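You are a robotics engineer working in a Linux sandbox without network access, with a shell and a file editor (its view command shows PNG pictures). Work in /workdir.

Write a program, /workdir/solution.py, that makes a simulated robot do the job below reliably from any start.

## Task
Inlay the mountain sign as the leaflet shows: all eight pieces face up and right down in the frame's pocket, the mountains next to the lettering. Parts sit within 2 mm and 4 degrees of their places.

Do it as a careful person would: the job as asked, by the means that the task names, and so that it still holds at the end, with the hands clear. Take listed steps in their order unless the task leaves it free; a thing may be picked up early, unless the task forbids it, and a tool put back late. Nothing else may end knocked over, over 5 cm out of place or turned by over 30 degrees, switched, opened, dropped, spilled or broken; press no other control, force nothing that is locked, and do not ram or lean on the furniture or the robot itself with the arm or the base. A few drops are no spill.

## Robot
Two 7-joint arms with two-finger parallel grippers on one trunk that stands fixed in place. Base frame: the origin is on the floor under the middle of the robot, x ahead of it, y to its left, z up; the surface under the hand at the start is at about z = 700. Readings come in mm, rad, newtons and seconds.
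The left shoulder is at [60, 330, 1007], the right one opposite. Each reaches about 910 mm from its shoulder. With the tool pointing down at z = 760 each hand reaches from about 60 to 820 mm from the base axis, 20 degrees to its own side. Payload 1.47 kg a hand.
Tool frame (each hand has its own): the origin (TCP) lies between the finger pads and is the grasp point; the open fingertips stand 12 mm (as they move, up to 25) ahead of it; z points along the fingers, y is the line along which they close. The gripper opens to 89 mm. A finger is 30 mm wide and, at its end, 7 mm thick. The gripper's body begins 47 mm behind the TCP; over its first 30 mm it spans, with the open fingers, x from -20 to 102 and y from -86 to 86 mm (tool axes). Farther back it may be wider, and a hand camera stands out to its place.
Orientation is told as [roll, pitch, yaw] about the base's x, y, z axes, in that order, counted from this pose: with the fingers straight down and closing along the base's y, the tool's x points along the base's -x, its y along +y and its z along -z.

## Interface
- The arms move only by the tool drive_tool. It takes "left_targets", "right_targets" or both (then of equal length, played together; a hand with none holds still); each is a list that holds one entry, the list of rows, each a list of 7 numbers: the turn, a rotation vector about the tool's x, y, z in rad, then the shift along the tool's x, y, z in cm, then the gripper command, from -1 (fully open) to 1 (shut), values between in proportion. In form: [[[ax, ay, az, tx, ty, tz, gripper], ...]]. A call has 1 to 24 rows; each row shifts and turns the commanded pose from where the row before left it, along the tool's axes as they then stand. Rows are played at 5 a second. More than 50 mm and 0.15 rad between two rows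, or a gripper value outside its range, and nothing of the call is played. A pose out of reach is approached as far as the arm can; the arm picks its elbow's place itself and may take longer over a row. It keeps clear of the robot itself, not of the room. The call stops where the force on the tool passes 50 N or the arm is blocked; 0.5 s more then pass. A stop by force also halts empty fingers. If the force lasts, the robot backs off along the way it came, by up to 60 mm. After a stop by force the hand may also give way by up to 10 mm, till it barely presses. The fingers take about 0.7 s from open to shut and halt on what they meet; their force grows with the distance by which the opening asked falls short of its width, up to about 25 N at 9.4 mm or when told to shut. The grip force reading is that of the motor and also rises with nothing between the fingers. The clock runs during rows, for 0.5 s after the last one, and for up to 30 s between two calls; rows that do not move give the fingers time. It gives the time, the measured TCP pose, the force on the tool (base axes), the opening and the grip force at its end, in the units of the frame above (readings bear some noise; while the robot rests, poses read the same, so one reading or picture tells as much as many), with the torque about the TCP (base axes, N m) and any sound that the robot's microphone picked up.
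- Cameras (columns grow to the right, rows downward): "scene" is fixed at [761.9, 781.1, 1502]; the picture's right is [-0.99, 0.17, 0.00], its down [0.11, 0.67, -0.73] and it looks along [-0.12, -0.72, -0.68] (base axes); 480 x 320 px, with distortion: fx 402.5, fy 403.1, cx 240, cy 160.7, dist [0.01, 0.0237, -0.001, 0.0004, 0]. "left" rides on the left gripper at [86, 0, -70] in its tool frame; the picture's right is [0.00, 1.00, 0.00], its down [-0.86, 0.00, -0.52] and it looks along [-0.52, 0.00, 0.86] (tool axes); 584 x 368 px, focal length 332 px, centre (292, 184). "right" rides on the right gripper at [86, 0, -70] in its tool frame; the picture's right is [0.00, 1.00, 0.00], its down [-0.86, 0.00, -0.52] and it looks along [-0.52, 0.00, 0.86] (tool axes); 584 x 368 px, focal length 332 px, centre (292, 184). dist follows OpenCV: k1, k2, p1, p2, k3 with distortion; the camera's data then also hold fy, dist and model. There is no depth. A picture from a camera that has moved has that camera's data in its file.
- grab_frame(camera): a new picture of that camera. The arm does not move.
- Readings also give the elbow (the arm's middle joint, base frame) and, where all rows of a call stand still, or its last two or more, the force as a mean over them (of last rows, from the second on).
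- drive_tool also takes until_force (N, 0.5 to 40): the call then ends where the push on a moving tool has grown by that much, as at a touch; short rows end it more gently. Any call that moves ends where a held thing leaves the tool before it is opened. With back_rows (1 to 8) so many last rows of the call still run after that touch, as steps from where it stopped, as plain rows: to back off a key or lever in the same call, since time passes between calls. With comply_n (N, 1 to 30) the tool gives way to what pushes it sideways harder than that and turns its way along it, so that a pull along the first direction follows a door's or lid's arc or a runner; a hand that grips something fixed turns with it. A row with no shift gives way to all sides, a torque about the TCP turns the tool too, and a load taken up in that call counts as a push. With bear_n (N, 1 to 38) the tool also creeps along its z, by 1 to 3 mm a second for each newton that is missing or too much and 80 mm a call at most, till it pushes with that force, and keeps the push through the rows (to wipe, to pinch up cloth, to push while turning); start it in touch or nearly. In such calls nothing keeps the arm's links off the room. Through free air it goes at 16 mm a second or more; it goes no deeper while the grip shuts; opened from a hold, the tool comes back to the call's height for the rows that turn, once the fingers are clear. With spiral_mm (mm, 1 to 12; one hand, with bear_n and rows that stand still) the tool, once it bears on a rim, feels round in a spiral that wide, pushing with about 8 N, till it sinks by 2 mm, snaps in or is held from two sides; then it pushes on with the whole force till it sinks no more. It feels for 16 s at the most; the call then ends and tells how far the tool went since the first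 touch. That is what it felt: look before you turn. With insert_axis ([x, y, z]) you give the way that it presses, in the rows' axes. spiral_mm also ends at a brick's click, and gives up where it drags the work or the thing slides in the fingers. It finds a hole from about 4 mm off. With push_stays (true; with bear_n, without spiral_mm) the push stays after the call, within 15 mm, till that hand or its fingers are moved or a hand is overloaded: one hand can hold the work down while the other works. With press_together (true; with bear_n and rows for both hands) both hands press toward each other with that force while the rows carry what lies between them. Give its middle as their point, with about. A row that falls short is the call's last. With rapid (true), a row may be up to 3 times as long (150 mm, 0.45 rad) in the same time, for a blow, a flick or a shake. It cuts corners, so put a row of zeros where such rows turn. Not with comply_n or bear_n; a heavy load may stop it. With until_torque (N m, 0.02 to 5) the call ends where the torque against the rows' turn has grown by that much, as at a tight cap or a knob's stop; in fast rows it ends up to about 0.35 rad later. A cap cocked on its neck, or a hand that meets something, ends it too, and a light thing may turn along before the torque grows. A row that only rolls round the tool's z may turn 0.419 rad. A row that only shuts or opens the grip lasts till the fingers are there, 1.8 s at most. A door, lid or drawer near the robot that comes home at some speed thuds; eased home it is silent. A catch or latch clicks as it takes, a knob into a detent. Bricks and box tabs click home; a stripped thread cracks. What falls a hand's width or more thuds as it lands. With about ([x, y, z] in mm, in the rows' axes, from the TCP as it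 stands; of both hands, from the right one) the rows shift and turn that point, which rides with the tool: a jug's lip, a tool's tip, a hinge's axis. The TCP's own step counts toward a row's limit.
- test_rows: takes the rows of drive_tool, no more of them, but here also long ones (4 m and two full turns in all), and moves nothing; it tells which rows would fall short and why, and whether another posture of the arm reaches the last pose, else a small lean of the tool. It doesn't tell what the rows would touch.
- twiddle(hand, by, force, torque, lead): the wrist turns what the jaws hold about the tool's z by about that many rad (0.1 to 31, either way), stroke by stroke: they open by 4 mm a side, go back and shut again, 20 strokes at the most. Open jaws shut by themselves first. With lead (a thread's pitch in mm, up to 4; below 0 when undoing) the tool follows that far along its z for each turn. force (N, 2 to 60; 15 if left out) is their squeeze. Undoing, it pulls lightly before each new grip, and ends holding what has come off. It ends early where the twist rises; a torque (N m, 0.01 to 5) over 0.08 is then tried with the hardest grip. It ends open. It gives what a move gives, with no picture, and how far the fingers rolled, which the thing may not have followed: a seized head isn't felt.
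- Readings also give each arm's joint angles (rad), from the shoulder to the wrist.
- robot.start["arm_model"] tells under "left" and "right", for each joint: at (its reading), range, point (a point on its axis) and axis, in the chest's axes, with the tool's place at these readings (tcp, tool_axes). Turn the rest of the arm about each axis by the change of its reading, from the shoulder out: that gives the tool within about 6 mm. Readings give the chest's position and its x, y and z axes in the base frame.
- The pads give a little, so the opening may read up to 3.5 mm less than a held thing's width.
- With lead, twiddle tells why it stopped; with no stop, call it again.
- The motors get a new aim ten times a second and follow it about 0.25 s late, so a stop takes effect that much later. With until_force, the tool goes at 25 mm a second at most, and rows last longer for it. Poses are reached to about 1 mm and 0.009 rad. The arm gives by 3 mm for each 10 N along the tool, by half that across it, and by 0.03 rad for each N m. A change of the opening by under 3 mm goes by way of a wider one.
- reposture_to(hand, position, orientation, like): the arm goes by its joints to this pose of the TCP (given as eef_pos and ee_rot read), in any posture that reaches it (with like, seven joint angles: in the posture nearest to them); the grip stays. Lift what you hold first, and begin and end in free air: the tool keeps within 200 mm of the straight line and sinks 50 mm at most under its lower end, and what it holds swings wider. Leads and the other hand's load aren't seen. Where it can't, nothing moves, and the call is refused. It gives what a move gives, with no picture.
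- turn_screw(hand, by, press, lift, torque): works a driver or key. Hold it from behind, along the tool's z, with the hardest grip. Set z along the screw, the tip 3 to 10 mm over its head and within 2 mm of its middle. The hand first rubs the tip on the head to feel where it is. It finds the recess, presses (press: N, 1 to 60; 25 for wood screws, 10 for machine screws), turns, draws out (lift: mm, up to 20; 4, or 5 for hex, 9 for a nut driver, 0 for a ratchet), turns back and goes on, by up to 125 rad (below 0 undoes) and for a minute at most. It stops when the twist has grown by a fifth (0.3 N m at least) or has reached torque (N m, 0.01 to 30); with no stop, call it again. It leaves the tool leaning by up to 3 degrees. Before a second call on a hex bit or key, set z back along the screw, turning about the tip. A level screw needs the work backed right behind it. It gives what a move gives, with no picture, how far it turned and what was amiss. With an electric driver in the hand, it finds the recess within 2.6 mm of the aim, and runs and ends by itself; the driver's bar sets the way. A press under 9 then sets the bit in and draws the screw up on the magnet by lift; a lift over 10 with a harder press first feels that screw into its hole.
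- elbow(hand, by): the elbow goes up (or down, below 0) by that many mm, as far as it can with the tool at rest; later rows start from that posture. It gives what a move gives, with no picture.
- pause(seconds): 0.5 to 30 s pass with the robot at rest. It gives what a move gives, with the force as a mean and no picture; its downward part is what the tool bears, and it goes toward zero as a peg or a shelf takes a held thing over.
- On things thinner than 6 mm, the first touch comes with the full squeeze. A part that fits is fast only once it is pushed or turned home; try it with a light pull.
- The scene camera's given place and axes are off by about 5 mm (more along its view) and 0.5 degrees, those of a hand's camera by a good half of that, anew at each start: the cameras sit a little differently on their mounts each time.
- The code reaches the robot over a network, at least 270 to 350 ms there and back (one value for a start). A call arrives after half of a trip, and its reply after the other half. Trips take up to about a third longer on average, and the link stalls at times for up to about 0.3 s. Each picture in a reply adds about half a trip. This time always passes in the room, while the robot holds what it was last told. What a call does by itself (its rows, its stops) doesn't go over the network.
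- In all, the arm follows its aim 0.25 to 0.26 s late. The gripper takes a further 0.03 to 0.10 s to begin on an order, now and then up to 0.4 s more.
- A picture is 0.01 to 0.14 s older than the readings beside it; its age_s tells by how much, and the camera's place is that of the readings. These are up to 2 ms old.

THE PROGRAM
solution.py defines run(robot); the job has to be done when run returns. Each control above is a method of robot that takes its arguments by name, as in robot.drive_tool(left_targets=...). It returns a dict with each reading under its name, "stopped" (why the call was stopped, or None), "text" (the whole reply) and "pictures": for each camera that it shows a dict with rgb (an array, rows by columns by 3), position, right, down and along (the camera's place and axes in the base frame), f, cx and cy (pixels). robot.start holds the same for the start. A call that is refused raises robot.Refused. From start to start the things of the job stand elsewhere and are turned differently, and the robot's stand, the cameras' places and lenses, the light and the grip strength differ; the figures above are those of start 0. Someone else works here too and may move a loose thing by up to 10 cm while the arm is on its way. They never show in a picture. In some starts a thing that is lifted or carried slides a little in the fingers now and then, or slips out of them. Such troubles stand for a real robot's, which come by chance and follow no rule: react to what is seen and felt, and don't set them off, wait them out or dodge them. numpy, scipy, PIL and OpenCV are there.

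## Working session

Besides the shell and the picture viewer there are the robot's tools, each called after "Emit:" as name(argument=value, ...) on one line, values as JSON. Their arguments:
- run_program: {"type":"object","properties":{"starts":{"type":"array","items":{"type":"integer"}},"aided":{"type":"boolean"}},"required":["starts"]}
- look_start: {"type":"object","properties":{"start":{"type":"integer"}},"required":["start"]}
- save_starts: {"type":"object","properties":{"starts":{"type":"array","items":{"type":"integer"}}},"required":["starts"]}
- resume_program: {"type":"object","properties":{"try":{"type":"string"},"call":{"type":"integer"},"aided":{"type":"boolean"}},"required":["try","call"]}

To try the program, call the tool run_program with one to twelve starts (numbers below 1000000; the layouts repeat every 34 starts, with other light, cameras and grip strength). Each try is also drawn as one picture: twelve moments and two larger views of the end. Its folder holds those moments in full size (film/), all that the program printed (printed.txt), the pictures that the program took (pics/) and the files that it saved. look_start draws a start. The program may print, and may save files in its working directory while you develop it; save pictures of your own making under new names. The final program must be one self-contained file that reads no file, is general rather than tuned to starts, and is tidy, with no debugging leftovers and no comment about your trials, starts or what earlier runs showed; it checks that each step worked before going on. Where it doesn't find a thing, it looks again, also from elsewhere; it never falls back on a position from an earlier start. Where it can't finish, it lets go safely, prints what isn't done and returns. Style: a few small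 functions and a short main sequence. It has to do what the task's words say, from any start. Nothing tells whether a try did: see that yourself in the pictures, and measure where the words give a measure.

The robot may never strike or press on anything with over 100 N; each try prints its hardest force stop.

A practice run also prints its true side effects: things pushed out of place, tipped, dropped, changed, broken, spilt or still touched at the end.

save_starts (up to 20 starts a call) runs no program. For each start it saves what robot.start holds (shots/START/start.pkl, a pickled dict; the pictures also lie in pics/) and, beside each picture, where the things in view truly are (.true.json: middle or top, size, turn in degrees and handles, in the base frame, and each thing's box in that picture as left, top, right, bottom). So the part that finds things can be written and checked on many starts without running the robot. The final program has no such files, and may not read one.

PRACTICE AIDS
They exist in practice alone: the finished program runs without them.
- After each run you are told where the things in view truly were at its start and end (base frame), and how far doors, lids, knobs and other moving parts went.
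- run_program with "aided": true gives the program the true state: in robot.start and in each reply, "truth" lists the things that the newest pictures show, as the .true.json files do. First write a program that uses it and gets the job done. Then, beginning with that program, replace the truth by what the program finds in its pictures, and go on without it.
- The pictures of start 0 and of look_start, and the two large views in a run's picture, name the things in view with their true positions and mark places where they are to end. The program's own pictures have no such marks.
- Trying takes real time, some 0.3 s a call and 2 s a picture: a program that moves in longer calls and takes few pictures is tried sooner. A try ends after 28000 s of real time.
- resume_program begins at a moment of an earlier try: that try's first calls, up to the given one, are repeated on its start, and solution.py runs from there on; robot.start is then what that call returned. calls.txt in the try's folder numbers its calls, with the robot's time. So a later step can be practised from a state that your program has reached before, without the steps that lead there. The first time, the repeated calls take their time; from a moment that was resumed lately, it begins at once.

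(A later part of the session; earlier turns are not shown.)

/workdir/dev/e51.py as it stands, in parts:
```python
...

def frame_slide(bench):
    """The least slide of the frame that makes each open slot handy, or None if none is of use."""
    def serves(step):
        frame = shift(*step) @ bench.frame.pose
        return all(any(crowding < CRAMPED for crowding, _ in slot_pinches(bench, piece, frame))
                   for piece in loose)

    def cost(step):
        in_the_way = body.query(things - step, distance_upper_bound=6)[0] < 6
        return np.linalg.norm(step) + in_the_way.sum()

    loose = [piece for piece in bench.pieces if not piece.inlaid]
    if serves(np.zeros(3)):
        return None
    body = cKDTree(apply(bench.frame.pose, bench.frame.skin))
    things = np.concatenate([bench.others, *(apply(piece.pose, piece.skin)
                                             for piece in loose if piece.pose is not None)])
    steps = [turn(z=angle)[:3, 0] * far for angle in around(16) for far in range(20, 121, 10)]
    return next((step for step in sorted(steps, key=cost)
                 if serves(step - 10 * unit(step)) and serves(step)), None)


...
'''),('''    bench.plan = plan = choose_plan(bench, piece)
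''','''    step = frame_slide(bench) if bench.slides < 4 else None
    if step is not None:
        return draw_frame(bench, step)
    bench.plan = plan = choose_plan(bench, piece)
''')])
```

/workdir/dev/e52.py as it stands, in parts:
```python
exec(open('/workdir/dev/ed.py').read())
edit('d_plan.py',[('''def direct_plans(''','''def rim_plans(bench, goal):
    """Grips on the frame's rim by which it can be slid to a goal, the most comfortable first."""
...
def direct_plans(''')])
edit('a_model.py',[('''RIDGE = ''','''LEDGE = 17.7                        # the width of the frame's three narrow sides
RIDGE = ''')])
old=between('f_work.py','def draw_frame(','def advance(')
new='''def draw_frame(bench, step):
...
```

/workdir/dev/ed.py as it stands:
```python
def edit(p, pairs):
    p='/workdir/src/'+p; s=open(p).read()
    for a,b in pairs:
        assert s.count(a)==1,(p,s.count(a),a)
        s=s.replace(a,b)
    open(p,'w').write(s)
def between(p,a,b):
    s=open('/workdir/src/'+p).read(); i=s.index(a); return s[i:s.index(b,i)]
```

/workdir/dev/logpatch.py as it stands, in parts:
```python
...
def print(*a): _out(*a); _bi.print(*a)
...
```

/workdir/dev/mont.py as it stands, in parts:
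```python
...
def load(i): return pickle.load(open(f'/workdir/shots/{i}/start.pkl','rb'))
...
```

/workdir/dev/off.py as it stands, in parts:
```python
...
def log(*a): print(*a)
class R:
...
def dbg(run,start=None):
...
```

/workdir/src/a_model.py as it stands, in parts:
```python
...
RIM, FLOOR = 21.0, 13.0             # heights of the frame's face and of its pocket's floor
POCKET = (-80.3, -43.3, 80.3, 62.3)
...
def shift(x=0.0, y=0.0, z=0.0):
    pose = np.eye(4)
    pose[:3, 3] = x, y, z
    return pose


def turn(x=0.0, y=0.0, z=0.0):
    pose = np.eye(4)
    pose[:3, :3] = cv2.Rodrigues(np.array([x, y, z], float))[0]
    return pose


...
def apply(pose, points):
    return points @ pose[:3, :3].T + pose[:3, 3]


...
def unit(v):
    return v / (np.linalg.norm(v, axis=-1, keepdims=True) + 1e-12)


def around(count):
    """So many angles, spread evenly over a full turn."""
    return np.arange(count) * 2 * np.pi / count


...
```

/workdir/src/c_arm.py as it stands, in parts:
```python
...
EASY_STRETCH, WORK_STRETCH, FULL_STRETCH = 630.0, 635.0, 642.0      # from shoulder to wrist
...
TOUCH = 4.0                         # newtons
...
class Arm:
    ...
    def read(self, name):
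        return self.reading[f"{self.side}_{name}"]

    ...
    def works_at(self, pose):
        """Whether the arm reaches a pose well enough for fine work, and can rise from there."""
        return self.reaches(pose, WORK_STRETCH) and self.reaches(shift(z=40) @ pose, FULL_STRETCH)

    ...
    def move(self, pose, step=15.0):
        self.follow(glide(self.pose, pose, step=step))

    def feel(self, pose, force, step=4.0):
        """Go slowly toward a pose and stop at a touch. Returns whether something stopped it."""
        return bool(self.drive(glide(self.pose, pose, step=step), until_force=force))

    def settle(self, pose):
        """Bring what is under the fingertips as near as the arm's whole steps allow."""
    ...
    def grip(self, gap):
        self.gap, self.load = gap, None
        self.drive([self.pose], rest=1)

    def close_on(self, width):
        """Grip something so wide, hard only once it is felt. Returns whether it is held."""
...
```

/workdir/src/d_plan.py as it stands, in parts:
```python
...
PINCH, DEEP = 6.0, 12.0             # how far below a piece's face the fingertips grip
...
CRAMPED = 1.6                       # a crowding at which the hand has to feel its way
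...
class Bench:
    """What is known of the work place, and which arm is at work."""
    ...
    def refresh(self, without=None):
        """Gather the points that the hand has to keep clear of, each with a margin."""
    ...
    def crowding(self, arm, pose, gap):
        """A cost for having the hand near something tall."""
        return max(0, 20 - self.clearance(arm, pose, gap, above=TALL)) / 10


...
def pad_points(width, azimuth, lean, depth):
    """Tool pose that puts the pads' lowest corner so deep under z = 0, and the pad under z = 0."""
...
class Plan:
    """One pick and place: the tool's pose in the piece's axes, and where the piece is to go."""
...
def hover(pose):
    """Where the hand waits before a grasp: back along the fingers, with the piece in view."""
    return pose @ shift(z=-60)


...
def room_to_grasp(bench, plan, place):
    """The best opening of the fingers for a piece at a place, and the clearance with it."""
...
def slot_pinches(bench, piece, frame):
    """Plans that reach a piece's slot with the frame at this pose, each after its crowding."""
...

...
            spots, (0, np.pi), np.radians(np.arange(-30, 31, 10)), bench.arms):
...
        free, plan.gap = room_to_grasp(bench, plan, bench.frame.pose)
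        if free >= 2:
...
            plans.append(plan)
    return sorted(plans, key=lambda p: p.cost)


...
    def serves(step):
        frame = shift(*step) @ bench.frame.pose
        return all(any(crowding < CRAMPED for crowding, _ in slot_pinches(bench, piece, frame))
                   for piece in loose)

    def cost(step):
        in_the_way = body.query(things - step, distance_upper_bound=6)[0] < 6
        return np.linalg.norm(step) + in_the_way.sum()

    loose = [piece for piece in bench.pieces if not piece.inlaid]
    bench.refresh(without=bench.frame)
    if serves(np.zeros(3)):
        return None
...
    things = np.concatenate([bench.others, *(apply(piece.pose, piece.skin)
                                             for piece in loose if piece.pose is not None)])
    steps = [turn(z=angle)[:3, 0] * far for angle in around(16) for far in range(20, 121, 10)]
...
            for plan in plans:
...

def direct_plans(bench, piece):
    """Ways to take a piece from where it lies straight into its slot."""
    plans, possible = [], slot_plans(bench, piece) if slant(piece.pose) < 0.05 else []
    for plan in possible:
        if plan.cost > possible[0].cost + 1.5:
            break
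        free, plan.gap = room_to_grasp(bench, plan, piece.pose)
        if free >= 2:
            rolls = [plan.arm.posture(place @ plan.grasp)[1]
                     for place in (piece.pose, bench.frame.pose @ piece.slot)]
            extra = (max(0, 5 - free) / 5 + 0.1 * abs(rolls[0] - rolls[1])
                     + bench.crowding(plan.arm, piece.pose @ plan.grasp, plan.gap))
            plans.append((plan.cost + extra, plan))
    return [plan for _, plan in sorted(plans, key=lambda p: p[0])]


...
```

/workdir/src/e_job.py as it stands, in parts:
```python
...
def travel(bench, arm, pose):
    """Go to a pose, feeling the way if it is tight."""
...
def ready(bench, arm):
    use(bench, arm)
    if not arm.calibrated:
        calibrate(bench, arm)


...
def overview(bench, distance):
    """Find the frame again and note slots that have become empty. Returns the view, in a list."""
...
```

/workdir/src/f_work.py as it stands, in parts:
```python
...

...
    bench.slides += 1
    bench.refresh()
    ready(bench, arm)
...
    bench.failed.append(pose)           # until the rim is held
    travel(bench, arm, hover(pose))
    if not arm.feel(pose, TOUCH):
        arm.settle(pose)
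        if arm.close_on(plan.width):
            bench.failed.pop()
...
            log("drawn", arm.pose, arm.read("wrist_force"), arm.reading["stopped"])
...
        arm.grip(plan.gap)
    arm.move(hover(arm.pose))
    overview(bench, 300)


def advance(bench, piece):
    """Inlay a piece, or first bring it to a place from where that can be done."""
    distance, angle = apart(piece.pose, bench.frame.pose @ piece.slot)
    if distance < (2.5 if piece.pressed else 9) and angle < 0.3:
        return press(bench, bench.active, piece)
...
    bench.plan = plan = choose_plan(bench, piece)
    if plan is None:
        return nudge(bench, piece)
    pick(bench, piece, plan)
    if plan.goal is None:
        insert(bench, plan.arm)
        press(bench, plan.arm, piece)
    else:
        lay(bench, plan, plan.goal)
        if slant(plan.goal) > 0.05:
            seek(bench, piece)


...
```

```bash
cd /workdir; grep -A8 DRAW runs/043_start119/log.txt | cut -c1-200 | head -14; cat > dev/e53.py <<'E'
exec(open('/workdir/dev/ed.py').read())
old=between('d_plan.py','def frame_slide(','def direct_plans(')
new='''def rim_plans(bench):
    """Grips on the frame's rim for which there is room, the most comfortable first."""
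    plans, low, high = [], bench.frame.outline.min(0), bench.frame.outline.max(0)
    spots = [(x, 36, np.pi / 2, high[0] - POCKET[2]) for x in (low[0], high[0])]
    spots += [(x, y, 0, abs(y - wall)) for x in (-55, 0, 55)
              for y, wall in ((low[1], POCKET[1]), (high[1], POCKET[3]))]
    for (x, y, azimuth, width), flip, lean, arm in itertools.product(
            spots, (0, np.pi), np.radians(np.arange(-30, 31, 10)), bench.arms):
        pose, pad = pad_points(width, azimuth + flip, lean, PINCH - 1)
        middle = np.clip((x, y), low + width / 2, high - width / 2) - pad[:, :2].mean(0)
        plan = Plan(arm, shift(*middle, RIM) @ pose, width, 3 * abs(lean), WORK_STRETCH)
        free, plan.gap = room_to_grasp(bench, plan, bench.frame.pose)
        if free >= 2:
            plan.cost += (0.4 * (arm is not bench.active) + max(0, 6 - free) / 4
                          + bench.crowding(arm, bench.frame.pose @ plan.grasp, plan.gap))
            plans.append(plan)
    return sorted(plans, key=lambda p: p.cost)


def frame_plan(bench):
    """If an open slot is out of reach or cramped, the least slide of the frame that helps."""
    def serves(step):
        frame = shift(*step) @ bench.frame.pose
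        return all(any(crowding < CRAMPED for crowding, _ in slot_pinches(bench, piece, frame))
                   for piece in loose)

    def cost(step):
        in_the_way = body.query(things - step, distance_upper_bound=6)[0] < 6
        return np.linalg.norm(step) + in_the_way.sum()

    loose = [piece for piece in bench.pieces if not piece.inlaid]
    bench.refresh(without=bench.frame)
    if serves(np.zeros(3)):
        return None
    plans, body = rim_plans(bench), cKDTree(apply(bench.frame.pose, bench.frame.skin))
    things = np.concatenate([bench.others, *(apply(piece.pose, piece.skin)
                                             for piece in loose if piece.pose is not None)])
    steps = [turn(z=angle)[:3, 0] * far for angle in around(16) for far in range(20, 121, 10)]
    for step in sorted(steps, key=cost) if plans else []:
        if serves(step - 10 * unit(step)) and serves(step):
            for plan in plans:
                plan.goal = shift(*step) @ bench.frame.pose
                leave = plan.goal @ plan.grasp
                if plan.arm.works_at(leave) and bench.crowding(plan.arm, leave, plan.gap) < CRAMPED:
                    return plan
    return None


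'''
edit('d_plan.py',[(old,new)])
edit('a_model.py',[('''LEDGE = 17.7                        # the width of the frame's three narrow sides
''','')])
old=between('f_work.py','def draw_frame(','def advance(')
new='''def draw_frame(bench, plan):
    """Take the frame by its rim, slide it to the plan's goal, and see where it has come to."""
    arm, frame = plan.arm, bench.frame
    bench.slides += 1
    bench.refresh()
    ready(bench, arm)
    arm.gap, pose = plan.gap, frame.pose @ plan.grasp
    log("DRAW", plan.goal, frame.pose, arm.side, plan.cost, plan.gap, plan.grasp)
    bench.failed.append(pose)           # until the rim is held
    travel(bench, arm, hover(pose))
    if not arm.feel(pose, TOUCH):
        arm.settle(pose)
        if arm.close_on(plan.width):
            bench.failed.pop()
            start = arm.pose
            arm.feel(shift(*(plan.goal - frame.pose)[:2, 3]) @ start, 3 * TOUCH, step=3.0)
            log("drawn", arm.pose, arm.read("wrist_force"), arm.reading["stopped"])
            frame.pose = shift(*(arm.pose - start)[:2, 3]) @ frame.pose
        arm.grip(plan.gap)
    arm.move(hover(arm.pose))
    overview(bench, 300)


'''
edit('f_work.py',[(old,new),('''    step = frame_slide(bench) if bench.slides < 4 else None
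    if step is not None:
        return draw_frame(bench, step)
''','''    plan = frame_plan(bench) if bench.slides < 4 else None
    if plan is not None:
        return draw_frame(bench, plan)
''')])
E
python3 dev/e53.py; ./build.sh; cat > dev/t45.py <<'E'
exec(open('/workdir/dev/off.py').read())
import os
for run in sorted(glob.glob('/workdir/runs/039_*'))[-12:]:
    run=os.path.basename(run)
    d=pickle.load(open(f'/workdir/runs/{run}/dbg.pkl','rb'))
    i=int(run.split('start')[-1]); b=Bench(R(i%34))
    b.frame.pose=d['poses'][0]; b.others=d['others']; b.active=b.arms[1]; b.refresh()
    F=b.frame.pose
    out=[]
    for ang,far in itertools.product((0,-0.8,0.8,-1.6),(50,90)):
      for n in (0,4):
        for k,p in enumerate(b.pieces): p.inlaid=k<n; p.pose=None
        b.frame.pose=shift(*turn(z=ang)[:3,0]*far)@F; b.refresh()
        if (cKDTree(b.others).query(apply(b.frame.pose,b.frame.skin))[0]<5).sum()>5: continue
        ok=all(any(c<CRAMPED for c,_ in slot_pinches(b,p,b.frame.pose)) for p in b.pieces[n:])
        if ok: continue
        t=time.time(); P=frame_plan(b)
        out.append(f"{ang},{far},{n}: "+(f"{P.arm.side[0]} {P.cost:.1f} {np.round(P.grasp[:2,3])} {np.linalg.norm((P.goal-b.frame.pose)[:2,3]):.0f}" if P else f"NONE {np.round(b.frame.pose[:2,3])}")+f" {time.time()-t:.0f}s")
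    print(run,' | '.join(out))
E
python3 dev/t45.py
```

```text
[80 242s] DRAW [-30.   0.   0.] <709.4 -106.7 699.4 yaw -134.4 tilt -0.0,-0.0> right 0.00 35.70 <89.1 36.0 41.7 az 90.0 z 0.00,0.00>
[85 268s]   gentle 1.80 5.40
[87 273s] drawn <643.0 -195.9 741.8 az -44.6 z 0.00,0.00> [1.70 0.20 0.20] None
[91 279s]   at right <634.7 -61.0 885.4 az -44.5 z -0.00,0.00> stretch 572 roll -1.93/-1.85 q [ 0.3  0.6  0.2  1.4 -0.1  1.1 -1.8]
[92 279s] frame [0.97 0.00 0.00] <679.5 -107.2 699.4 yaw -134.7 tilt -0.0,-0.0>
[92 279s] PLAN brown mountain piece 1 right 0.55 39.70 57.70 <-2.6 -9.9 42.6 az 90.0 z 0.00,0.00> None
[94 284s]   at right <540.6 -238.6 800.5 az -17.8 z -0.00,-0.00> stretch 416 roll -2.64/-2.54 q [-0.1  0.3  0.3  2.2 -0.1  0.7 -2.5]
[95 284s]   track brown mountain piece 1 [1.00] <-0.0 0.0 0.0 yaw -0.5 tilt -0.0,0.0>
[97 288s]   track brown mountain piece 1 [0.81] <0.1 0.1 0.0 yaw -0.2 tilt -0.0,0.0>
039_start107 0,90,0: r 0.0 [89. 36.] 30 1s | 0,90,4: r 0.0 [89. 36.] 30 1s
039_start108 
039_start109 -1.6,50,0: r 0.0 [-89.  36.] 20 1s | -1.6,50,4: r 0.2 [-89.  36.] 20 1s
039_start111 0,50,0: r 0.0 [  0. -62.] 20 1s | 0,50,4: r 0.1 [89. 36.] 20 1s
039_start113 0.8,50,0: r 0.0 [89. 36.] 30 2s | 0.8,50,4: r 0.0 [89. 36.] 30 1s | 0.8,90,0: r 0.0 [89. 36.] 70 3s | 0.8,90,4: r 0.0 [89. 36.] 70 2s
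039_start114 
039_start115 0,50,0: r 0.0 [  0. -62.] 30 1s | 0,50,4: r 0.2 [89. 36.] 30 1s | 0.8,50,0: r 0.0 [89. 36.] 30 2s | 0.8,50,4: r 0.0 [89. 36.] 30 2s | 0.8,90,0: r 0.0 [89. 36.] 70 4s | 0.8,90,4: r 0.0 [89. 36.] 70 3s
039_start116 
039_start117 
039_start118 0,90,0: r 0.0 [-55. -62.] 20 1s | 0,90,4: r 0.4 [89. 36.] 20 1s
039_start119 0.8,50,0: r 0.0 [89. 36.] 80 3s | 0.8,50,4: r 0.0 [89. 36.] 80 2s
039_start91 
```

Emit:
run_program(starts=[120,121,122,123,124,125,136,137,138,139,140,141])

```text
start 120: the program ran to its end; ended at 897 s after 447 calls; force stops 0; side effects: none; picture: runs/044_start120/film.png
truly, at the start (base frame, mm): maple sign frame middle [667.0, -61.0, 710.0], turned -119.0 degrees; brown mountain piece middle [526.0, -154.0, 712.0], turned -133.0 degrees; blue sky piece middle [452.0, -35.0, 709.0], turned 120.0 degrees; red mountain piece middle [637.0, 192.0, 712.0], turned -128.0 degrees; blue sky piece middle [743.0, 278.0, 709.0], turned -125.0 degrees; brown mountain piece middle [524.0, 30.0, 712.0], turned -145.0 degrees; blue sky piece middle [743.0, 108.0, 709.0], turned -135.0 degrees; red mountain piece middle [819.0, 35.0, 712.0], turned -109.0 degrees; blue sky piece middle [594.0, 127.0, 709.0], turned -166.0 degrees
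truly, at the end (base frame, mm): maple sign frame middle [666.0, -62.0, 710.0], turned -119.0 degrees; brown mountain piece middle [690.0, -6.0, 725.0], turned -118.0 degrees; blue sky piece middle [718.0, -21.0, 722.0], turned -119.0 degrees; red mountain piece middle [671.0, -41.0, 725.0], turned -118.0 degrees; blue sky piece middle [705.0, -59.0, 722.0], turned -119.0 degrees; brown mountain piece middle [648.0, -74.0, 725.0], turned -119.0 degrees; blue sky piece middle [685.0, -95.0, 722.0], turned -119.0 degrees; red mountain piece middle [629.0, -109.0, 725.0], turned -119.0 degrees; blue sky piece middle [658.0, -126.0, 722.0], turned -119.0 degrees
Looking again: the blue sky piece 2 is not where it was.
Looking again: the blue sky piece 3 slipped out of the fingers.
Looking again: the blue sky piece 4 slipped out of the fingers.

start 121: the program ran to its end; ended at 795 s after 422 calls; force stops 0; side effects: none; picture: runs/044_start121/film.png
truly, at the start (base frame, mm): maple sign frame middle [588.0, -105.0, 710.0], turned -132.0 degrees; brown mountain piece middle [507.0, -255.0, 712.0], turned -16.0 degrees; blue sky piece middle [357.0, -103.0, 709.0], turned -154.0 degrees; red mountain piece middle [571.0, 109.0, 712.0], turned -155.0 degrees; blue sky piece middle [662.0, 199.0, 709.0], turned 70.0 degrees; brown mountain piece middle [424.0, -42.0, 712.0], turned -150.0 degrees; blue sky piece middle [703.0, 20.0, 709.0], turned -86.0 degrees; red mountain piece middle [757.0, -60.0, 712.0], turned -132.0 degrees; blue sky piece middle [493.0, 20.0, 709.0], turned -125.0 degrees
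truly, at the end (base frame, mm): maple sign frame middle [586.0, -105.0, 710.0], turned -132.0 degrees; brown mountain piece middle [622.0, -56.0, 725.0], turned -132.0 degrees; blue sky piece middle [646.0, -77.0, 722.0], turned -132.0 degrees; red mountain piece middle [596.0, -85.0, 725.0], turned -132.0 degrees; blue sky piece middle [624.0, -111.0, 722.0], turned -132.0 degrees; brown mountain piece middle [566.0, -112.0, 725.0], turned -132.0 degrees; blue sky piece middle [597.0, -141.0, 722.0], turned -133.0 degrees; red mountain piece middle [539.0, -141.0, 725.0], turned -132.0 degrees; blue sky piece middle [565.0, -165.0, 722.0], turned -133.0 degrees
Looking again: the brown mountain piece 1 slipped out of the fingers.
Looking again: the brown mountain piece 1 slipped out of the fingers.
Looking again: the blue sky piece 2 slipped out of the fingers.

start 122: the program ran to its end; ended at 698 s after 365 calls; force stops 0; side effects: none; picture: runs/044_start122/film.png
truly, at the start (base frame, mm): maple sign frame middle [620.0, -132.0, 710.0], turned -140.0 degrees; brown mountain piece middle [503.0, -272.0, 712.0], turned -132.0 degrees; blue sky piece middle [432.0, -184.0, 709.0], turned -155.0 degrees; red mountain piece middle [618.0, 82.0, 712.0], turned -126.0 degrees; blue sky piece middle [694.0, 154.0, 709.0], turned -129.0 degrees; brown mountain piece middle [461.0, -41.0, 712.0], turned 135.0 degrees; blue sky piece middle [696.0, 35.0, 709.0], turned -145.0 degrees; red mountain piece middle [795.0, -69.0, 712.0], turned -111.0 degrees; blue sky piece middle [565.0, 25.0, 709.0], turned -129.0 degrees
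truly, at the end (base frame, mm): maple sign frame middle [620.0, -130.0, 710.0], turned -140.0 degrees; brown mountain piece middle [662.0, -86.0, 725.0], turned -140.0 degrees; blue sky piece middle [682.0, -111.0, 722.0], turned -140.0 degrees; red mountain piece middle [631.0, -112.0, 725.0], turned -140.0 degrees; blue sky piece middle [656.0, -141.0, 722.0], turned -140.0 degrees; brown mountain piece middle [598.0, -135.0, 725.0], turned -140.0 degrees; blue sky piece middle [626.0, -167.0, 722.0], turned -140.0 degrees; red mountain piece middle [568.0, -160.0, 725.0], turned -140.0 degrees; blue sky piece middle [590.0, -187.0, 722.0], turned -140.0 degrees

start 123: the program ran to its end; ended at 937 s after 497 calls; force stops 0; side effects: none; picture: runs/044_start123/film.png
truly, at the start (base frame, mm): maple sign frame middle [454.0, 284.0, 710.0], turned -89.0 degrees; brown mountain piece middle [409.0, 113.0, 712.0], turned -107.0 degrees; blue sky piece middle [303.0, 108.0, 709.0], turned -79.0 degrees; red mountain piece middle [271.0, 444.0, 712.0], turned -109.0 degrees; blue sky piece middle [280.0, 521.0, 709.0], turned -83.0 degrees; brown mountain piece middle [302.0, 213.0, 712.0], turned -91.0 degrees; blue sky piece middle [362.0, 458.0, 709.0], turned -105.0 degrees; red mountain piece middle [479.0, 428.0, 712.0], turned -77.0 degrees; blue sky piece middle [291.0, 315.0, 709.0], turned -80.0 degrees; cast cap lifter middle [373.0, 581.0, 711.0], turned -76.0 degrees; cast cap lifter middle [393.0, 690.0, 711.0], turned -88.0 degrees; leaflet middle [559.0, 695.0, 833.0], turned -92.0 degrees; cast cap lifter middle [373.0, 799.0, 711.0], turned -100.0 degrees
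truly, at the end (base frame, mm): maple sign frame middle [454.0, 284.0, 710.0], turned -89.0 degrees; brown mountain piece middle [446.0, 344.0, 725.0], turned -89.0 degrees; blue sky piece middle [478.0, 345.0, 722.0], turned -89.0 degrees; red mountain piece middle [447.0, 304.0, 725.0], turned -89.0 degrees; blue sky piece middle [485.0, 305.0, 722.0], turned -89.0 degrees; brown mountain piece middle [444.0, 264.0, 725.0], turned -89.0 degrees; blue sky piece middle [486.0, 265.0, 722.0], turned -89.0 degrees; red mountain piece middle [444.0, 225.0, 725.0], turned -89.0 degrees; blue sky piece middle [478.0, 225.0, 722.0], turned -89.0 degrees; cast cap lifter middle [373.0, 581.0, 711.0], turned -76.0 degrees
Looking again: the red mountain piece 2 slipped out of the fingers.
Looking again: the brown mountain piece 3 slipped out of the fingers.
Looking again: the blue sky piece 1 is not seen to be right home.
Looking again: the blue sky piece 4 slipped out of the fingers.

start 124: the program ran to its end; ended at 674 s after 352 calls; force stops 0; side effects: none; picture: runs/044_start124/film.png
truly, at the start (base frame, mm): maple sign frame middle [654.0, -32.0, 710.0], turned -135.0 degrees; brown mountain piece middle [489.0, -90.0, 712.0], turned -126.0 degrees; blue sky piece middle [443.0, -22.0, 709.0], turned 133.0 degrees; red mountain piece middle [660.0, 168.0, 712.0], turned -145.0 degrees; blue sky piece middle [732.0, 261.0, 709.0], turned -129.0 degrees; brown mountain piece middle [512.0, 63.0, 712.0], turned -138.0 degrees; blue sky piece middle [756.0, 106.0, 709.0], turned -137.0 degrees; red mountain piece middle [819.0, 45.0, 712.0], turned -150.0 degrees; blue sky piece middle [589.0, 114.0, 709.0], turned -126.0 degrees
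truly, at the end (base frame, mm): maple sign frame middle [654.0, -31.0, 710.0], turned -136.0 degrees; brown mountain piece middle [693.0, 16.0, 725.0], turned -136.0 degrees; blue sky piece middle [715.0, -7.0, 722.0], turned -136.0 degrees; red mountain piece middle [664.0, -12.0, 725.0], turned -136.0 degrees; blue sky piece middle [691.0, -40.0, 722.0], turned -136.0 degrees; brown mountain piece middle [633.0, -37.0, 725.0], turned -136.0 degrees; blue sky piece middle [663.0, -68.0, 722.0], turned -136.0 degrees; red mountain piece middle [605.0, -65.0, 725.0], turned -136.0 degrees; blue sky piece middle [629.0, -89.0, 722.0], turned -136.0 degrees
Looking again: the red mountain piece 2 slipped out of the fingers.

start 125: the program ran to its end; ended at 595 s after 316 calls; force stops 0; side effects: none; picture: runs/044_start125/film.png
truly, at the start (base frame, mm): maple sign frame middle [574.0, -90.0, 710.0], turned -130.0 degrees; brown mountain piece middle [459.0, -192.0, 712.0], turned -110.0 degrees; blue sky piece middle [353.0, -100.0, 709.0], turned -151.0 degrees; red mountain piece middle [544.0, 130.0, 712.0], turned -150.0 degrees; blue sky piece middle [627.0, 223.0, 709.0], turned -132.0 degrees; brown mountain piece middle [443.0, 0.0, 712.0], turned -114.0 degrees; blue sky piece middle [639.0, 86.0, 709.0], turned -11.0 degrees; red mountain piece middle [707.0, -13.0, 712.0], turned -131.0 degrees; blue sky piece middle [467.0, 79.0, 709.0], turned -132.0 degrees; cast cap lifter middle [710.0, 182.0, 711.0], turned -121.0 degrees
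truly, at the end (base frame, mm): maple sign frame middle [574.0, -90.0, 710.0], turned -130.0 degrees; brown mountain piece middle [607.0, -40.0, 725.0], turned -129.0 degrees; blue sky piece middle [632.0, -60.0, 722.0], turned -130.0 degrees; red mountain piece middle [582.0, -71.0, 725.0], turned -129.0 degrees; blue sky piece middle [612.0, -95.0, 722.0], turned -130.0 degrees; brown mountain piece middle [553.0, -98.0, 725.0], turned -129.0 degrees; blue sky piece middle [586.0, -126.0, 722.0], turned -130.0 degrees; red mountain piece middle [527.0, -129.0, 725.0], turned -130.0 degrees; blue sky piece middle [554.0, -151.0, 722.0], turned -130.0 degrees

start 136: the program ran to its end; ended at 718 s after 371 calls; force stops 0; side effects: none; picture: runs/044_start136/film.png
truly, at the start (base frame, mm): maple sign frame middle [589.0, -118.0, 710.0], turned -121.0 degrees; brown mountain piece middle [486.0, -264.0, 712.0], turned 119.0 degrees; blue sky piece middle [370.0, -93.0, 709.0], turned -105.0 degrees; red mountain piece middle [585.0, 115.0, 712.0], turned -136.0 degrees; blue sky piece middle [648.0, 180.0, 709.0], turned -112.0 degrees; brown mountain piece middle [425.0, -29.0, 712.0], turned -149.0 degrees; blue sky piece middle [654.0, 36.0, 709.0], turned -126.0 degrees; red mountain piece middle [782.0, -72.0, 712.0], turned -137.0 degrees; blue sky piece middle [490.0, 20.0, 709.0], turned -143.0 degrees; cast cap lifter middle [745.0, 147.0, 711.0], turned -121.0 degrees
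truly, at the end (base frame, mm): maple sign frame middle [589.0, -118.0, 710.0], turned -121.0 degrees; brown mountain piece middle [614.0, -63.0, 725.0], turned -121.0 degrees; blue sky piece middle [642.0, -80.0, 722.0], turned -120.0 degrees; red mountain piece middle [594.0, -97.0, 725.0], turned -121.0 degrees; blue sky piece middle [627.0, -117.0, 722.0], turned -120.0 degrees; brown mountain piece middle [570.0, -129.0, 725.0], turned -121.0 degrees; blue sky piece middle [607.0, -151.0, 722.0], turned -120.0 degrees; red mountain piece middle [550.0, -163.0, 725.0], turned -121.0 degrees; blue sky piece middle [579.0, -181.0, 722.0], turned -121.0 degrees
truly, parts that move: sanding disc turns from 0 (shut) to 360 (open) degrees: 0 at the start, 0 to 0 on the way, 0 at the end

start 137: the program ran to its end; ended at 730 s after 375 calls; force stops 0; side effects: none; picture: runs/044_start137/film.png
truly, at the start (base frame, mm): maple sign frame middle [629.0, -247.0, 710.0], turned -141.0 degrees; brown mountain piece middle [466.0, -295.0, 712.0], turned -123.0 degrees; blue sky piece middle [381.0, -212.0, 709.0], turned -10.0 degrees; red mountain piece middle [617.0, 7.0, 712.0], turned -157.0 degrees; blue sky piece middle [682.0, 80.0, 709.0], turned -112.0 degrees; brown mountain piece middle [473.0, -147.0, 712.0], turned -146.0 degrees; blue sky piece middle [710.0, -91.0, 709.0], turned -165.0 degrees; red mountain piece middle [806.0, -189.0, 712.0], turned -145.0 degrees; blue sky piece middle [550.0, -36.0, 709.0], turned -150.0 degrees; cast cap lifter middle [780.0, 41.0, 711.0], turned -121.0 degrees; cast cap lifter middle [872.0, 104.0, 711.0], turned -133.0 degrees; cast cap lifter middle [935.0, 196.0, 711.0],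 turned -145.0 degrees; leaflet middle [997.0, -3.0, 833.0], turned -134.0 degrees
truly, at the end (base frame, mm): maple sign frame middle [630.0, -246.0, 710.0], turned -141.0 degrees; brown mountain piece middle [673.0, -203.0, 725.0], turned -141.0 degrees; blue sky piece middle [693.0, -228.0, 722.0], turned -141.0 degrees; red mountain piece middle [642.0, -228.0, 725.0], turned -141.0 degrees; blue sky piece middle [666.0, -258.0, 722.0], turned -141.0 degrees; brown mountain piece middle [609.0, -249.0, 725.0], turned -141.0 degrees; blue sky piece middle [635.0, -283.0, 722.0], turned -141.0 degrees; red mountain piece middle [578.0, -274.0, 725.0], turned -141.0 degrees; blue sky piece middle [599.0, -301.0, 722.0], turned -141.0 degrees
truly, parts that move: sanding disc turns from 0 (shut) to 360 (open) degrees: 0 at the start, 0 to 0 on the way, 0 at the end
Looking again: the fingers met something beside the red mountain piece 4.

start 138: the program ran to its end; ended at 786 s after 440 calls; force stops 0; side effects: none; picture: runs/044_start138/film.png
truly, at the start (base frame, mm): maple sign frame middle [618.0, -158.0, 710.0], turned -135.0 degrees; brown mountain piece middle [509.0, -276.0, 712.0], turned -171.0 degrees; blue sky piece middle [381.0, -151.0, 709.0], turned -158.0 degrees; red mountain piece middle [610.0, 96.0, 712.0], turned -144.0 degrees; blue sky piece middle [686.0, 167.0, 709.0], turned -130.0 degrees; brown mountain piece middle [501.0, -57.0, 712.0], turned 62.0 degrees; blue sky piece middle [702.0, -30.0, 709.0], turned -129.0 degrees; red mountain piece middle [827.0, -121.0, 712.0], turned -137.0 degrees; blue sky piece middle [589.0, 21.0, 709.0], turned -129.0 degrees
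truly, at the end (base frame, mm): maple sign frame middle [657.0, -169.0, 710.0], turned -132.0 degrees; brown mountain piece middle [693.0, -120.0, 725.0], turned -132.0 degrees; blue sky piece middle [717.0, -142.0, 722.0], turned -132.0 degrees; red mountain piece middle [667.0, -150.0, 725.0], turned -132.0 degrees; blue sky piece middle [695.0, -175.0, 722.0], turned -132.0 degrees; brown mountain piece middle [636.0, -177.0, 725.0], turned -132.0 degrees; blue sky piece middle [668.0, -205.0, 722.0], turned -132.0 degrees; red mountain piece middle [609.0, -206.0, 725.0], turned -132.0 degrees; blue sky piece middle [636.0, -229.0, 722.0], turned -133.0 degrees
Looking again: the frame does not feel as high as it looks.

start 139: the program ran to its end; ended at 700 s after 373 calls; force stops 0; side effects: none; picture: runs/044_start139/film.png
truly, at the start (base frame, mm): maple sign frame middle [632.0, -100.0, 710.0], turned -132.0 degrees; brown mountain piece middle [479.0, -172.0, 712.0], turned -120.0 degrees; blue sky piece middle [416.0, -85.0, 709.0], turned 126.0 degrees; red mountain piece middle [614.0, 117.0, 712.0], turned -158.0 degrees; blue sky piece middle [690.0, 159.0, 709.0], turned -132.0 degrees; brown mountain piece middle [509.0, -5.0, 712.0], turned -119.0 degrees; blue sky piece middle [693.0, 54.0, 709.0], turned -140.0 degrees; red mountain piece middle [794.0, -6.0, 712.0], turned -154.0 degrees; blue sky piece middle [554.0, 57.0, 709.0], turned -120.0 degrees
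truly, at the end (base frame, mm): maple sign frame middle [631.0, -98.0, 710.0], turned -131.0 degrees; brown mountain piece middle [666.0, -49.0, 725.0], turned -131.0 degrees; blue sky piece middle [690.0, -70.0, 722.0], turned -131.0 degrees; red mountain piece middle [640.0, -78.0, 725.0], turned -131.0 degrees; blue sky piece middle [669.0, -104.0, 722.0], turned -131.0 degrees; brown mountain piece middle [610.0, -106.0, 725.0], turned -131.0 degrees; blue sky piece middle [642.0, -134.0, 722.0], turned -131.0 degrees; red mountain piece middle [584.0, -135.0, 725.0], turned -131.0 degrees; blue sky piece middle [610.0, -158.0, 722.0], turned -131.0 degrees

start 140: the program ran to its end; ended at 749 s after 385 calls; force stops 0; side effects: none; picture: runs/044_start140/film.png
truly, at the start (base frame, mm): maple sign frame middle [643.0, -97.0, 710.0], turned -151.0 degrees; brown mountain piece middle [461.0, -157.0, 712.0], turned -121.0 degrees; blue sky piece middle [384.0, -65.0, 709.0], turned -150.0 degrees; red mountain piece middle [608.0, 168.0, 712.0], turned -140.0 degrees; blue sky piece middle [687.0, 240.0, 709.0], turned -130.0 degrees; brown mountain piece middle [452.0, 8.0, 712.0], turned -145.0 degrees; blue sky piece middle [712.0, 52.0, 709.0], turned -131.0 degrees; red mountain piece middle [818.0, -40.0, 712.0], turned -135.0 degrees; blue sky piece middle [541.0, 38.0, 709.0], turned -132.0 degrees; cast cap lifter middle [780.0, 182.0, 711.0], turned -121.0 degrees
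truly, at the end (base frame, mm): maple sign frame middle [644.0, -95.0, 710.0], turned -151.0 degrees; brown mountain piece middle [694.0, -60.0, 725.0], turned -151.0 degrees; blue sky piece middle [709.0, -88.0, 722.0], turned -151.0 degrees; red mountain piece middle [659.0, -80.0, 725.0], turned -151.0 degrees; blue sky piece middle [678.0, -113.0, 722.0], turned -151.0 degrees; brown mountain piece middle [623.0, -96.0, 725.0], turned -151.0 degrees; blue sky piece middle [643.0, -133.0, 722.0], turned -151.0 degrees; red mountain piece middle [588.0, -115.0, 725.0], turned -151.0 degrees; blue sky piece middle [604.0, -145.0, 722.0], turned -151.0 degrees
Looking again: the fingers met something beside the blue sky piece 3.

start 141: the program ran to its end; ended at 645 s after 347 calls; force stops 0; side effects: none; picture: runs/044_start141/film.png
truly, at the start (base frame, mm): maple sign frame middle [614.0, -8.0, 710.0], turned -145.0 degrees; brown mountain piece middle [565.0, -171.0, 712.0], turned -133.0 degrees; blue sky piece middle [398.0, 27.0, 709.0], turned 66.0 degrees; red mountain piece middle [595.0, 207.0, 712.0], turned -131.0 degrees; blue sky piece middle [651.0, 271.0, 709.0], turned -90.0 degrees; brown mountain piece middle [466.0, 56.0, 712.0], turned -134.0 degrees; blue sky piece middle [709.0, 137.0, 709.0], turned -121.0 degrees; red mountain piece middle [835.0, 31.0, 712.0], turned -134.0 degrees; blue sky piece middle [509.0, 139.0, 709.0], turned -148.0 degrees
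truly, at the end (base frame, mm): maple sign frame middle [613.0, -5.0, 710.0], turned -145.0 degrees; brown mountain piece middle [659.0, 34.0, 725.0], turned -145.0 degrees; blue sky piece middle [677.0, 8.0, 722.0], turned -145.0 degrees; red mountain piece middle [626.0, 12.0, 725.0], turned -145.0 degrees; blue sky piece middle [648.0, -20.0, 722.0], turned -145.0 degrees; brown mountain piece middle [591.0, -7.0, 725.0], turned -145.0 degrees; blue sky piece middle [615.0, -42.0, 722.0], turned -145.0 degrees; red mountain piece middle [558.0, -30.0, 725.0], turned -145.0 degrees; blue sky piece middle [578.0, -58.0, 722.0], turned -145.0 degrees
truly, parts that move: sanding disc turns from 0 (shut) to 360 (open) degrees: 0 at the start, 0 to 0 on the way, 0 at the end
Looking again: the brown mountain piece 1 has to be found first.
```

```bash
cd /workdir; cp -r src dev/src_044; ls runs/044_start141/film | head -30; cat > dev/measure.py <<'E'
"""stdin: one line a try: start, then x y z yaw of frame, M1, S1, M2, S2, M3, S3, M4, S4."""
import sys, numpy as np
R=(32,74,46,66,30)
want=[]
for k in range(4):
    x=-60+40*k; hi,lo=max(R[k:k+2]),min(R[k:k+2])
    want+=[(x,-43+hi/2,725),(x,-43+(lo+105)/2,722)]
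for line in sys.stdin:
    v=[float(t) for t in line.split()]
    if not v: continue
    a=np.array(v[1:]).reshape(9,4); f=a[0]; P=a[1:]; W=np.array(want)
    # the frame's turn is given in whole degrees: take the best within that rounding
    best=None
    for d in np.linspace(-.5,.5,11):
        t=np.radians(f[3]+d); c,s=np.cos(t),np.sin(t)
        e=np.linalg.norm((P[:,:2]-f[:2])@np.array([[c,-s],[s,c]])-W[:,:2],axis=1)
        if best is None or (e**2).sum()<(best**2).sum(): best=e
    print(int(v[0]),'worst xy %.1f'%best.max(),'worst z %.0f'%abs(P[:,2]-W[:,2]).max(),'worst turn %.0f'%abs(P[:,3]-f[3]).max(),np.round(best,1))
E
python3 dev/measure.py <<'E'
120 666 -62 710 -119 690 -6 725 -118 718 -21 722 -119 671 -41 725 -118 705 -59 722 -119 648 -74 725 -119 685 -95 722 -119 629 -109 725 -119 658 -126 722 -119
121 586 -105 710 -132 622 -56 725 -132 646 -77 722 -132 596 -85 725 -132 624 -111 722 -132 566 -112 725 -132 597 -141 722 -133 539 -141 725 -132 565 -165 722 -133
122 620 -130 710 -140 662 -86 725 -140 682 -111 722 -140 631 -112 725 -140 656 -141 722 -140 598 -135 725 -140 626 -167 722 -140 568 -160 725 -140 590 -187 722 -140
123 454 284 710 -89 446 344 725 -89 478 345 722 -89 447 304 725 -89 485 305 722 -89 444 264 725 -89 486 265 722 -89 444 225 725 -89 478 225 722 -89
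124 654 -31 710 -136 693 16 725 -136 715 -7 722 -136 664 -12 725 -136 691 -40 722 -136 633 -37 725 -136 663 -68 722 -136 605 -65 725 -136 629 -89 722 -136
125 574 -90 710 -130 607 -40 725 -129 632 -60 722 -130 582 -71 725 -129 612 -95 722 -130 553 -98 725 -129 586 -126 722 -130 527 -129 725 -130 554 -151 722 -130
136 589 -118 710 -121 614 -63 725 -121 642 -80 722 -120 594 -97 725 -121 627 -117 722 -120 570 -129 725 -121 607 -151 722 -120 550 -163 725 -121 579 -181 722 -121
137 630 -246 710 -141 673 -203 725 -141 693 -228 722 -141 642 -228 725 -141 666 -258 722 -141 609 -249 725 -141 635 -283 722 -141 578 -274 725 -141 599 -301 722 -141
138 657 -169 710 -132 693 -120 725 -132 717 -142 722 -132 667 -150 725 -132 695 -175 722 -132 636 -177 725 -132 668 -205 722 -132 609 -206 725 -132 636 -229 722 -133
139 631 -98 710 -131 666 -49 725 -131 690 -70 722 -131 640 -78 725 -131 669 -104 722 -131 610 -106 725 -131 642 -134 722 -131 584 -135 725 -131 610 -158 722 -131
140 644 -95 710 -151 694 -60 725 -151 709 -88 722 -151 659 -80 725 -151 678 -113 722 -151 623 -96 725 -151 643 -133 722 -151 588 -115 725 -151 604 -145 722 -151
141 613 -5 710 -145 659 34 725 -145 677 8 722 -145 626 12 725 -145 648 -20 722 -145 591 -7 725 -145 615 -42 722 -145 558 -30 725 -145 578 -58 722 -145
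E
cat dev/clean.py; python3 dev/clean.py; wc solution.py
```

```text
00_0s.png
01_27s.png
02_47s.png
03_72s.png
04_113s.png
05_188s.png
06_227s.png
07_283s.png
08_359s.png
09_448s.png
10_524s.png
11_645s.png
120 worst xy 1.4 worst z 0 worst turn 1 [0.6 1.  0.9 1.4 0.8 0.2 1.  0.7]
121 worst xy 2.0 worst z 0 worst turn 1 [0.5 1.  1.6 1.  1.4 0.7 2.  1.4]
122 worst xy 1.1 worst z 0 worst turn 0 [0.7 0.4 0.6 0.9 0.4 0.8 1.1 0.4]
123 worst xy 1.6 worst z 0 worst turn 0 [1.  0.7 0.7 1.2 0.4 0.9 1.6 1.6]
124 worst xy 1.7 worst z 0 worst turn 0 [0.8 0.4 0.7 0.2 0.9 0.5 1.2 1.7]
125 worst xy 1.0 worst z 0 worst turn 1 [1.  0.4 0.3 0.6 1.  0.2 0.9 0.7]
136 worst xy 1.4 worst z 0 worst turn 1 [0.8 0.5 0.8 0.6 1.  0.9 1.4 1.1]
137 worst xy 2.0 worst z 0 worst turn 0 [0.8 0.4 0.8 0.9 1.9 0.9 2.  1.7]
138 worst xy 1.5 worst z 0 worst turn 1 [0.5 0.9 1.  1.1 0.2 0.7 0.8 1.5]
139 worst xy 1.3 worst z 0 worst turn 0 [0.3 0.2 1.1 0.7 0.4 0.5 1.3 1.2]
140 worst xy 1.4 worst z 0 worst turn 0 [0.7 0.2 0.5 0.9 1.3 0.6 1.4 0.8]
141 worst xy 1.3 worst z 0 worst turn 0 [0.1 0.1 0.7 0.5 1.1 1.1 0.8 1.3]
import ast,glob,re,builtins
src=''.join(open(f).read() for f in sorted(glob.glob('/workdir/src/[a-f]_*.py')))
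tree=ast.parse(src); L=src.split('\n'); drop=set()
def islog(n): return isinstance(n,ast.Expr) and isinstance(n.value,ast.Call) and getattr(n.value.func,'id','')=='log'
for n in ast.walk(tree):
    if islog(n): drop|=set(range(n.lineno,n.end_lineno+1))
    if isinstance(n,ast.FunctionDef) and n.name=='where': drop|=set(range(n.lineno,n.end_lineno+2))
out='\n'.join(l for k,l in enumerate(L,1) if k not in drop).rstrip('\n')+'\n'
open('/workdir/solution.py','w').write(out)
tree=ast.parse(out)
loads=[n.id for n in ast.walk(tree) if isinstance(n,ast.Name) and isinstance(n.ctx,ast.Load)]
attrs={n.attr for n in ast.walk(tree) if isinstance(n,ast.Attribute) and isinstance(n.ctx,ast.Load)}
stores={n.id for n in ast.walk(tree) if isinstance(n,ast.Name) and isinstance(n.ctx,ast.Store)}
defs={n.name for n in ast.walk(tree) if isinstance(n,(ast.FunctionDef,ast.ClassDef))}
args={a.arg for n in ast.walk(tree) if isinstance(n,ast.arguments) for a in n.args+n.kwonlyargs+[x for x in (n.vararg,n.kwarg) if x]}
imps={(a.asname or a.name) for n in ast.walk(tree) if isinstance(n,(ast.Import,ast.ImportFrom)) for a in n.names}
exc={n.name for n in ast.walk(tree) if isinstance(n,ast.ExceptHandler)}
print('unused',sorted(x for x in defs|imps|stores if x not in loads and x not in attrs and not x.startswith('_') and x!='run'))
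print('unused attrs',{n.attr for n in ast.walk(tree) if isinstance(n,ast.Attribute) and isinstance(n.ctx,ast.Store)}-attrs)
print('undefined',sorted(set(loads)-stores-defs-args-imps-exc-set(dir(builtins))))
for f in ast.walk(tree):
    if isinstance(f,ast.FunctionDef):
        ld={n.id for n in ast.walk(f) if isinstance(n,ast.Name) and isinstance(n.ctx,ast.Load)}
        st={n.id for n in ast.walk(f) if isinstance(n,ast.Name) and isinstance(n.ctx,ast.Store)}|{a.arg for a in f.args.args}
        u=st-ld-{'_','self'}
        if u: print('unused local',f.name,u)
        if f.end_lineno-f.lineno>32: print('long',f.name,f.end_lineno-f.lineno)
print('lines',out.count('\n'),'over 100:',sum(len(l)>100 for l in out.split('\n')),'max',max(map(len,out.split('\n'))))
unused []
unused attrs set()
undefined []
long insert 38
lines 1979 over 100: 0 max 100
 1979 11290 91015 solution.py
```

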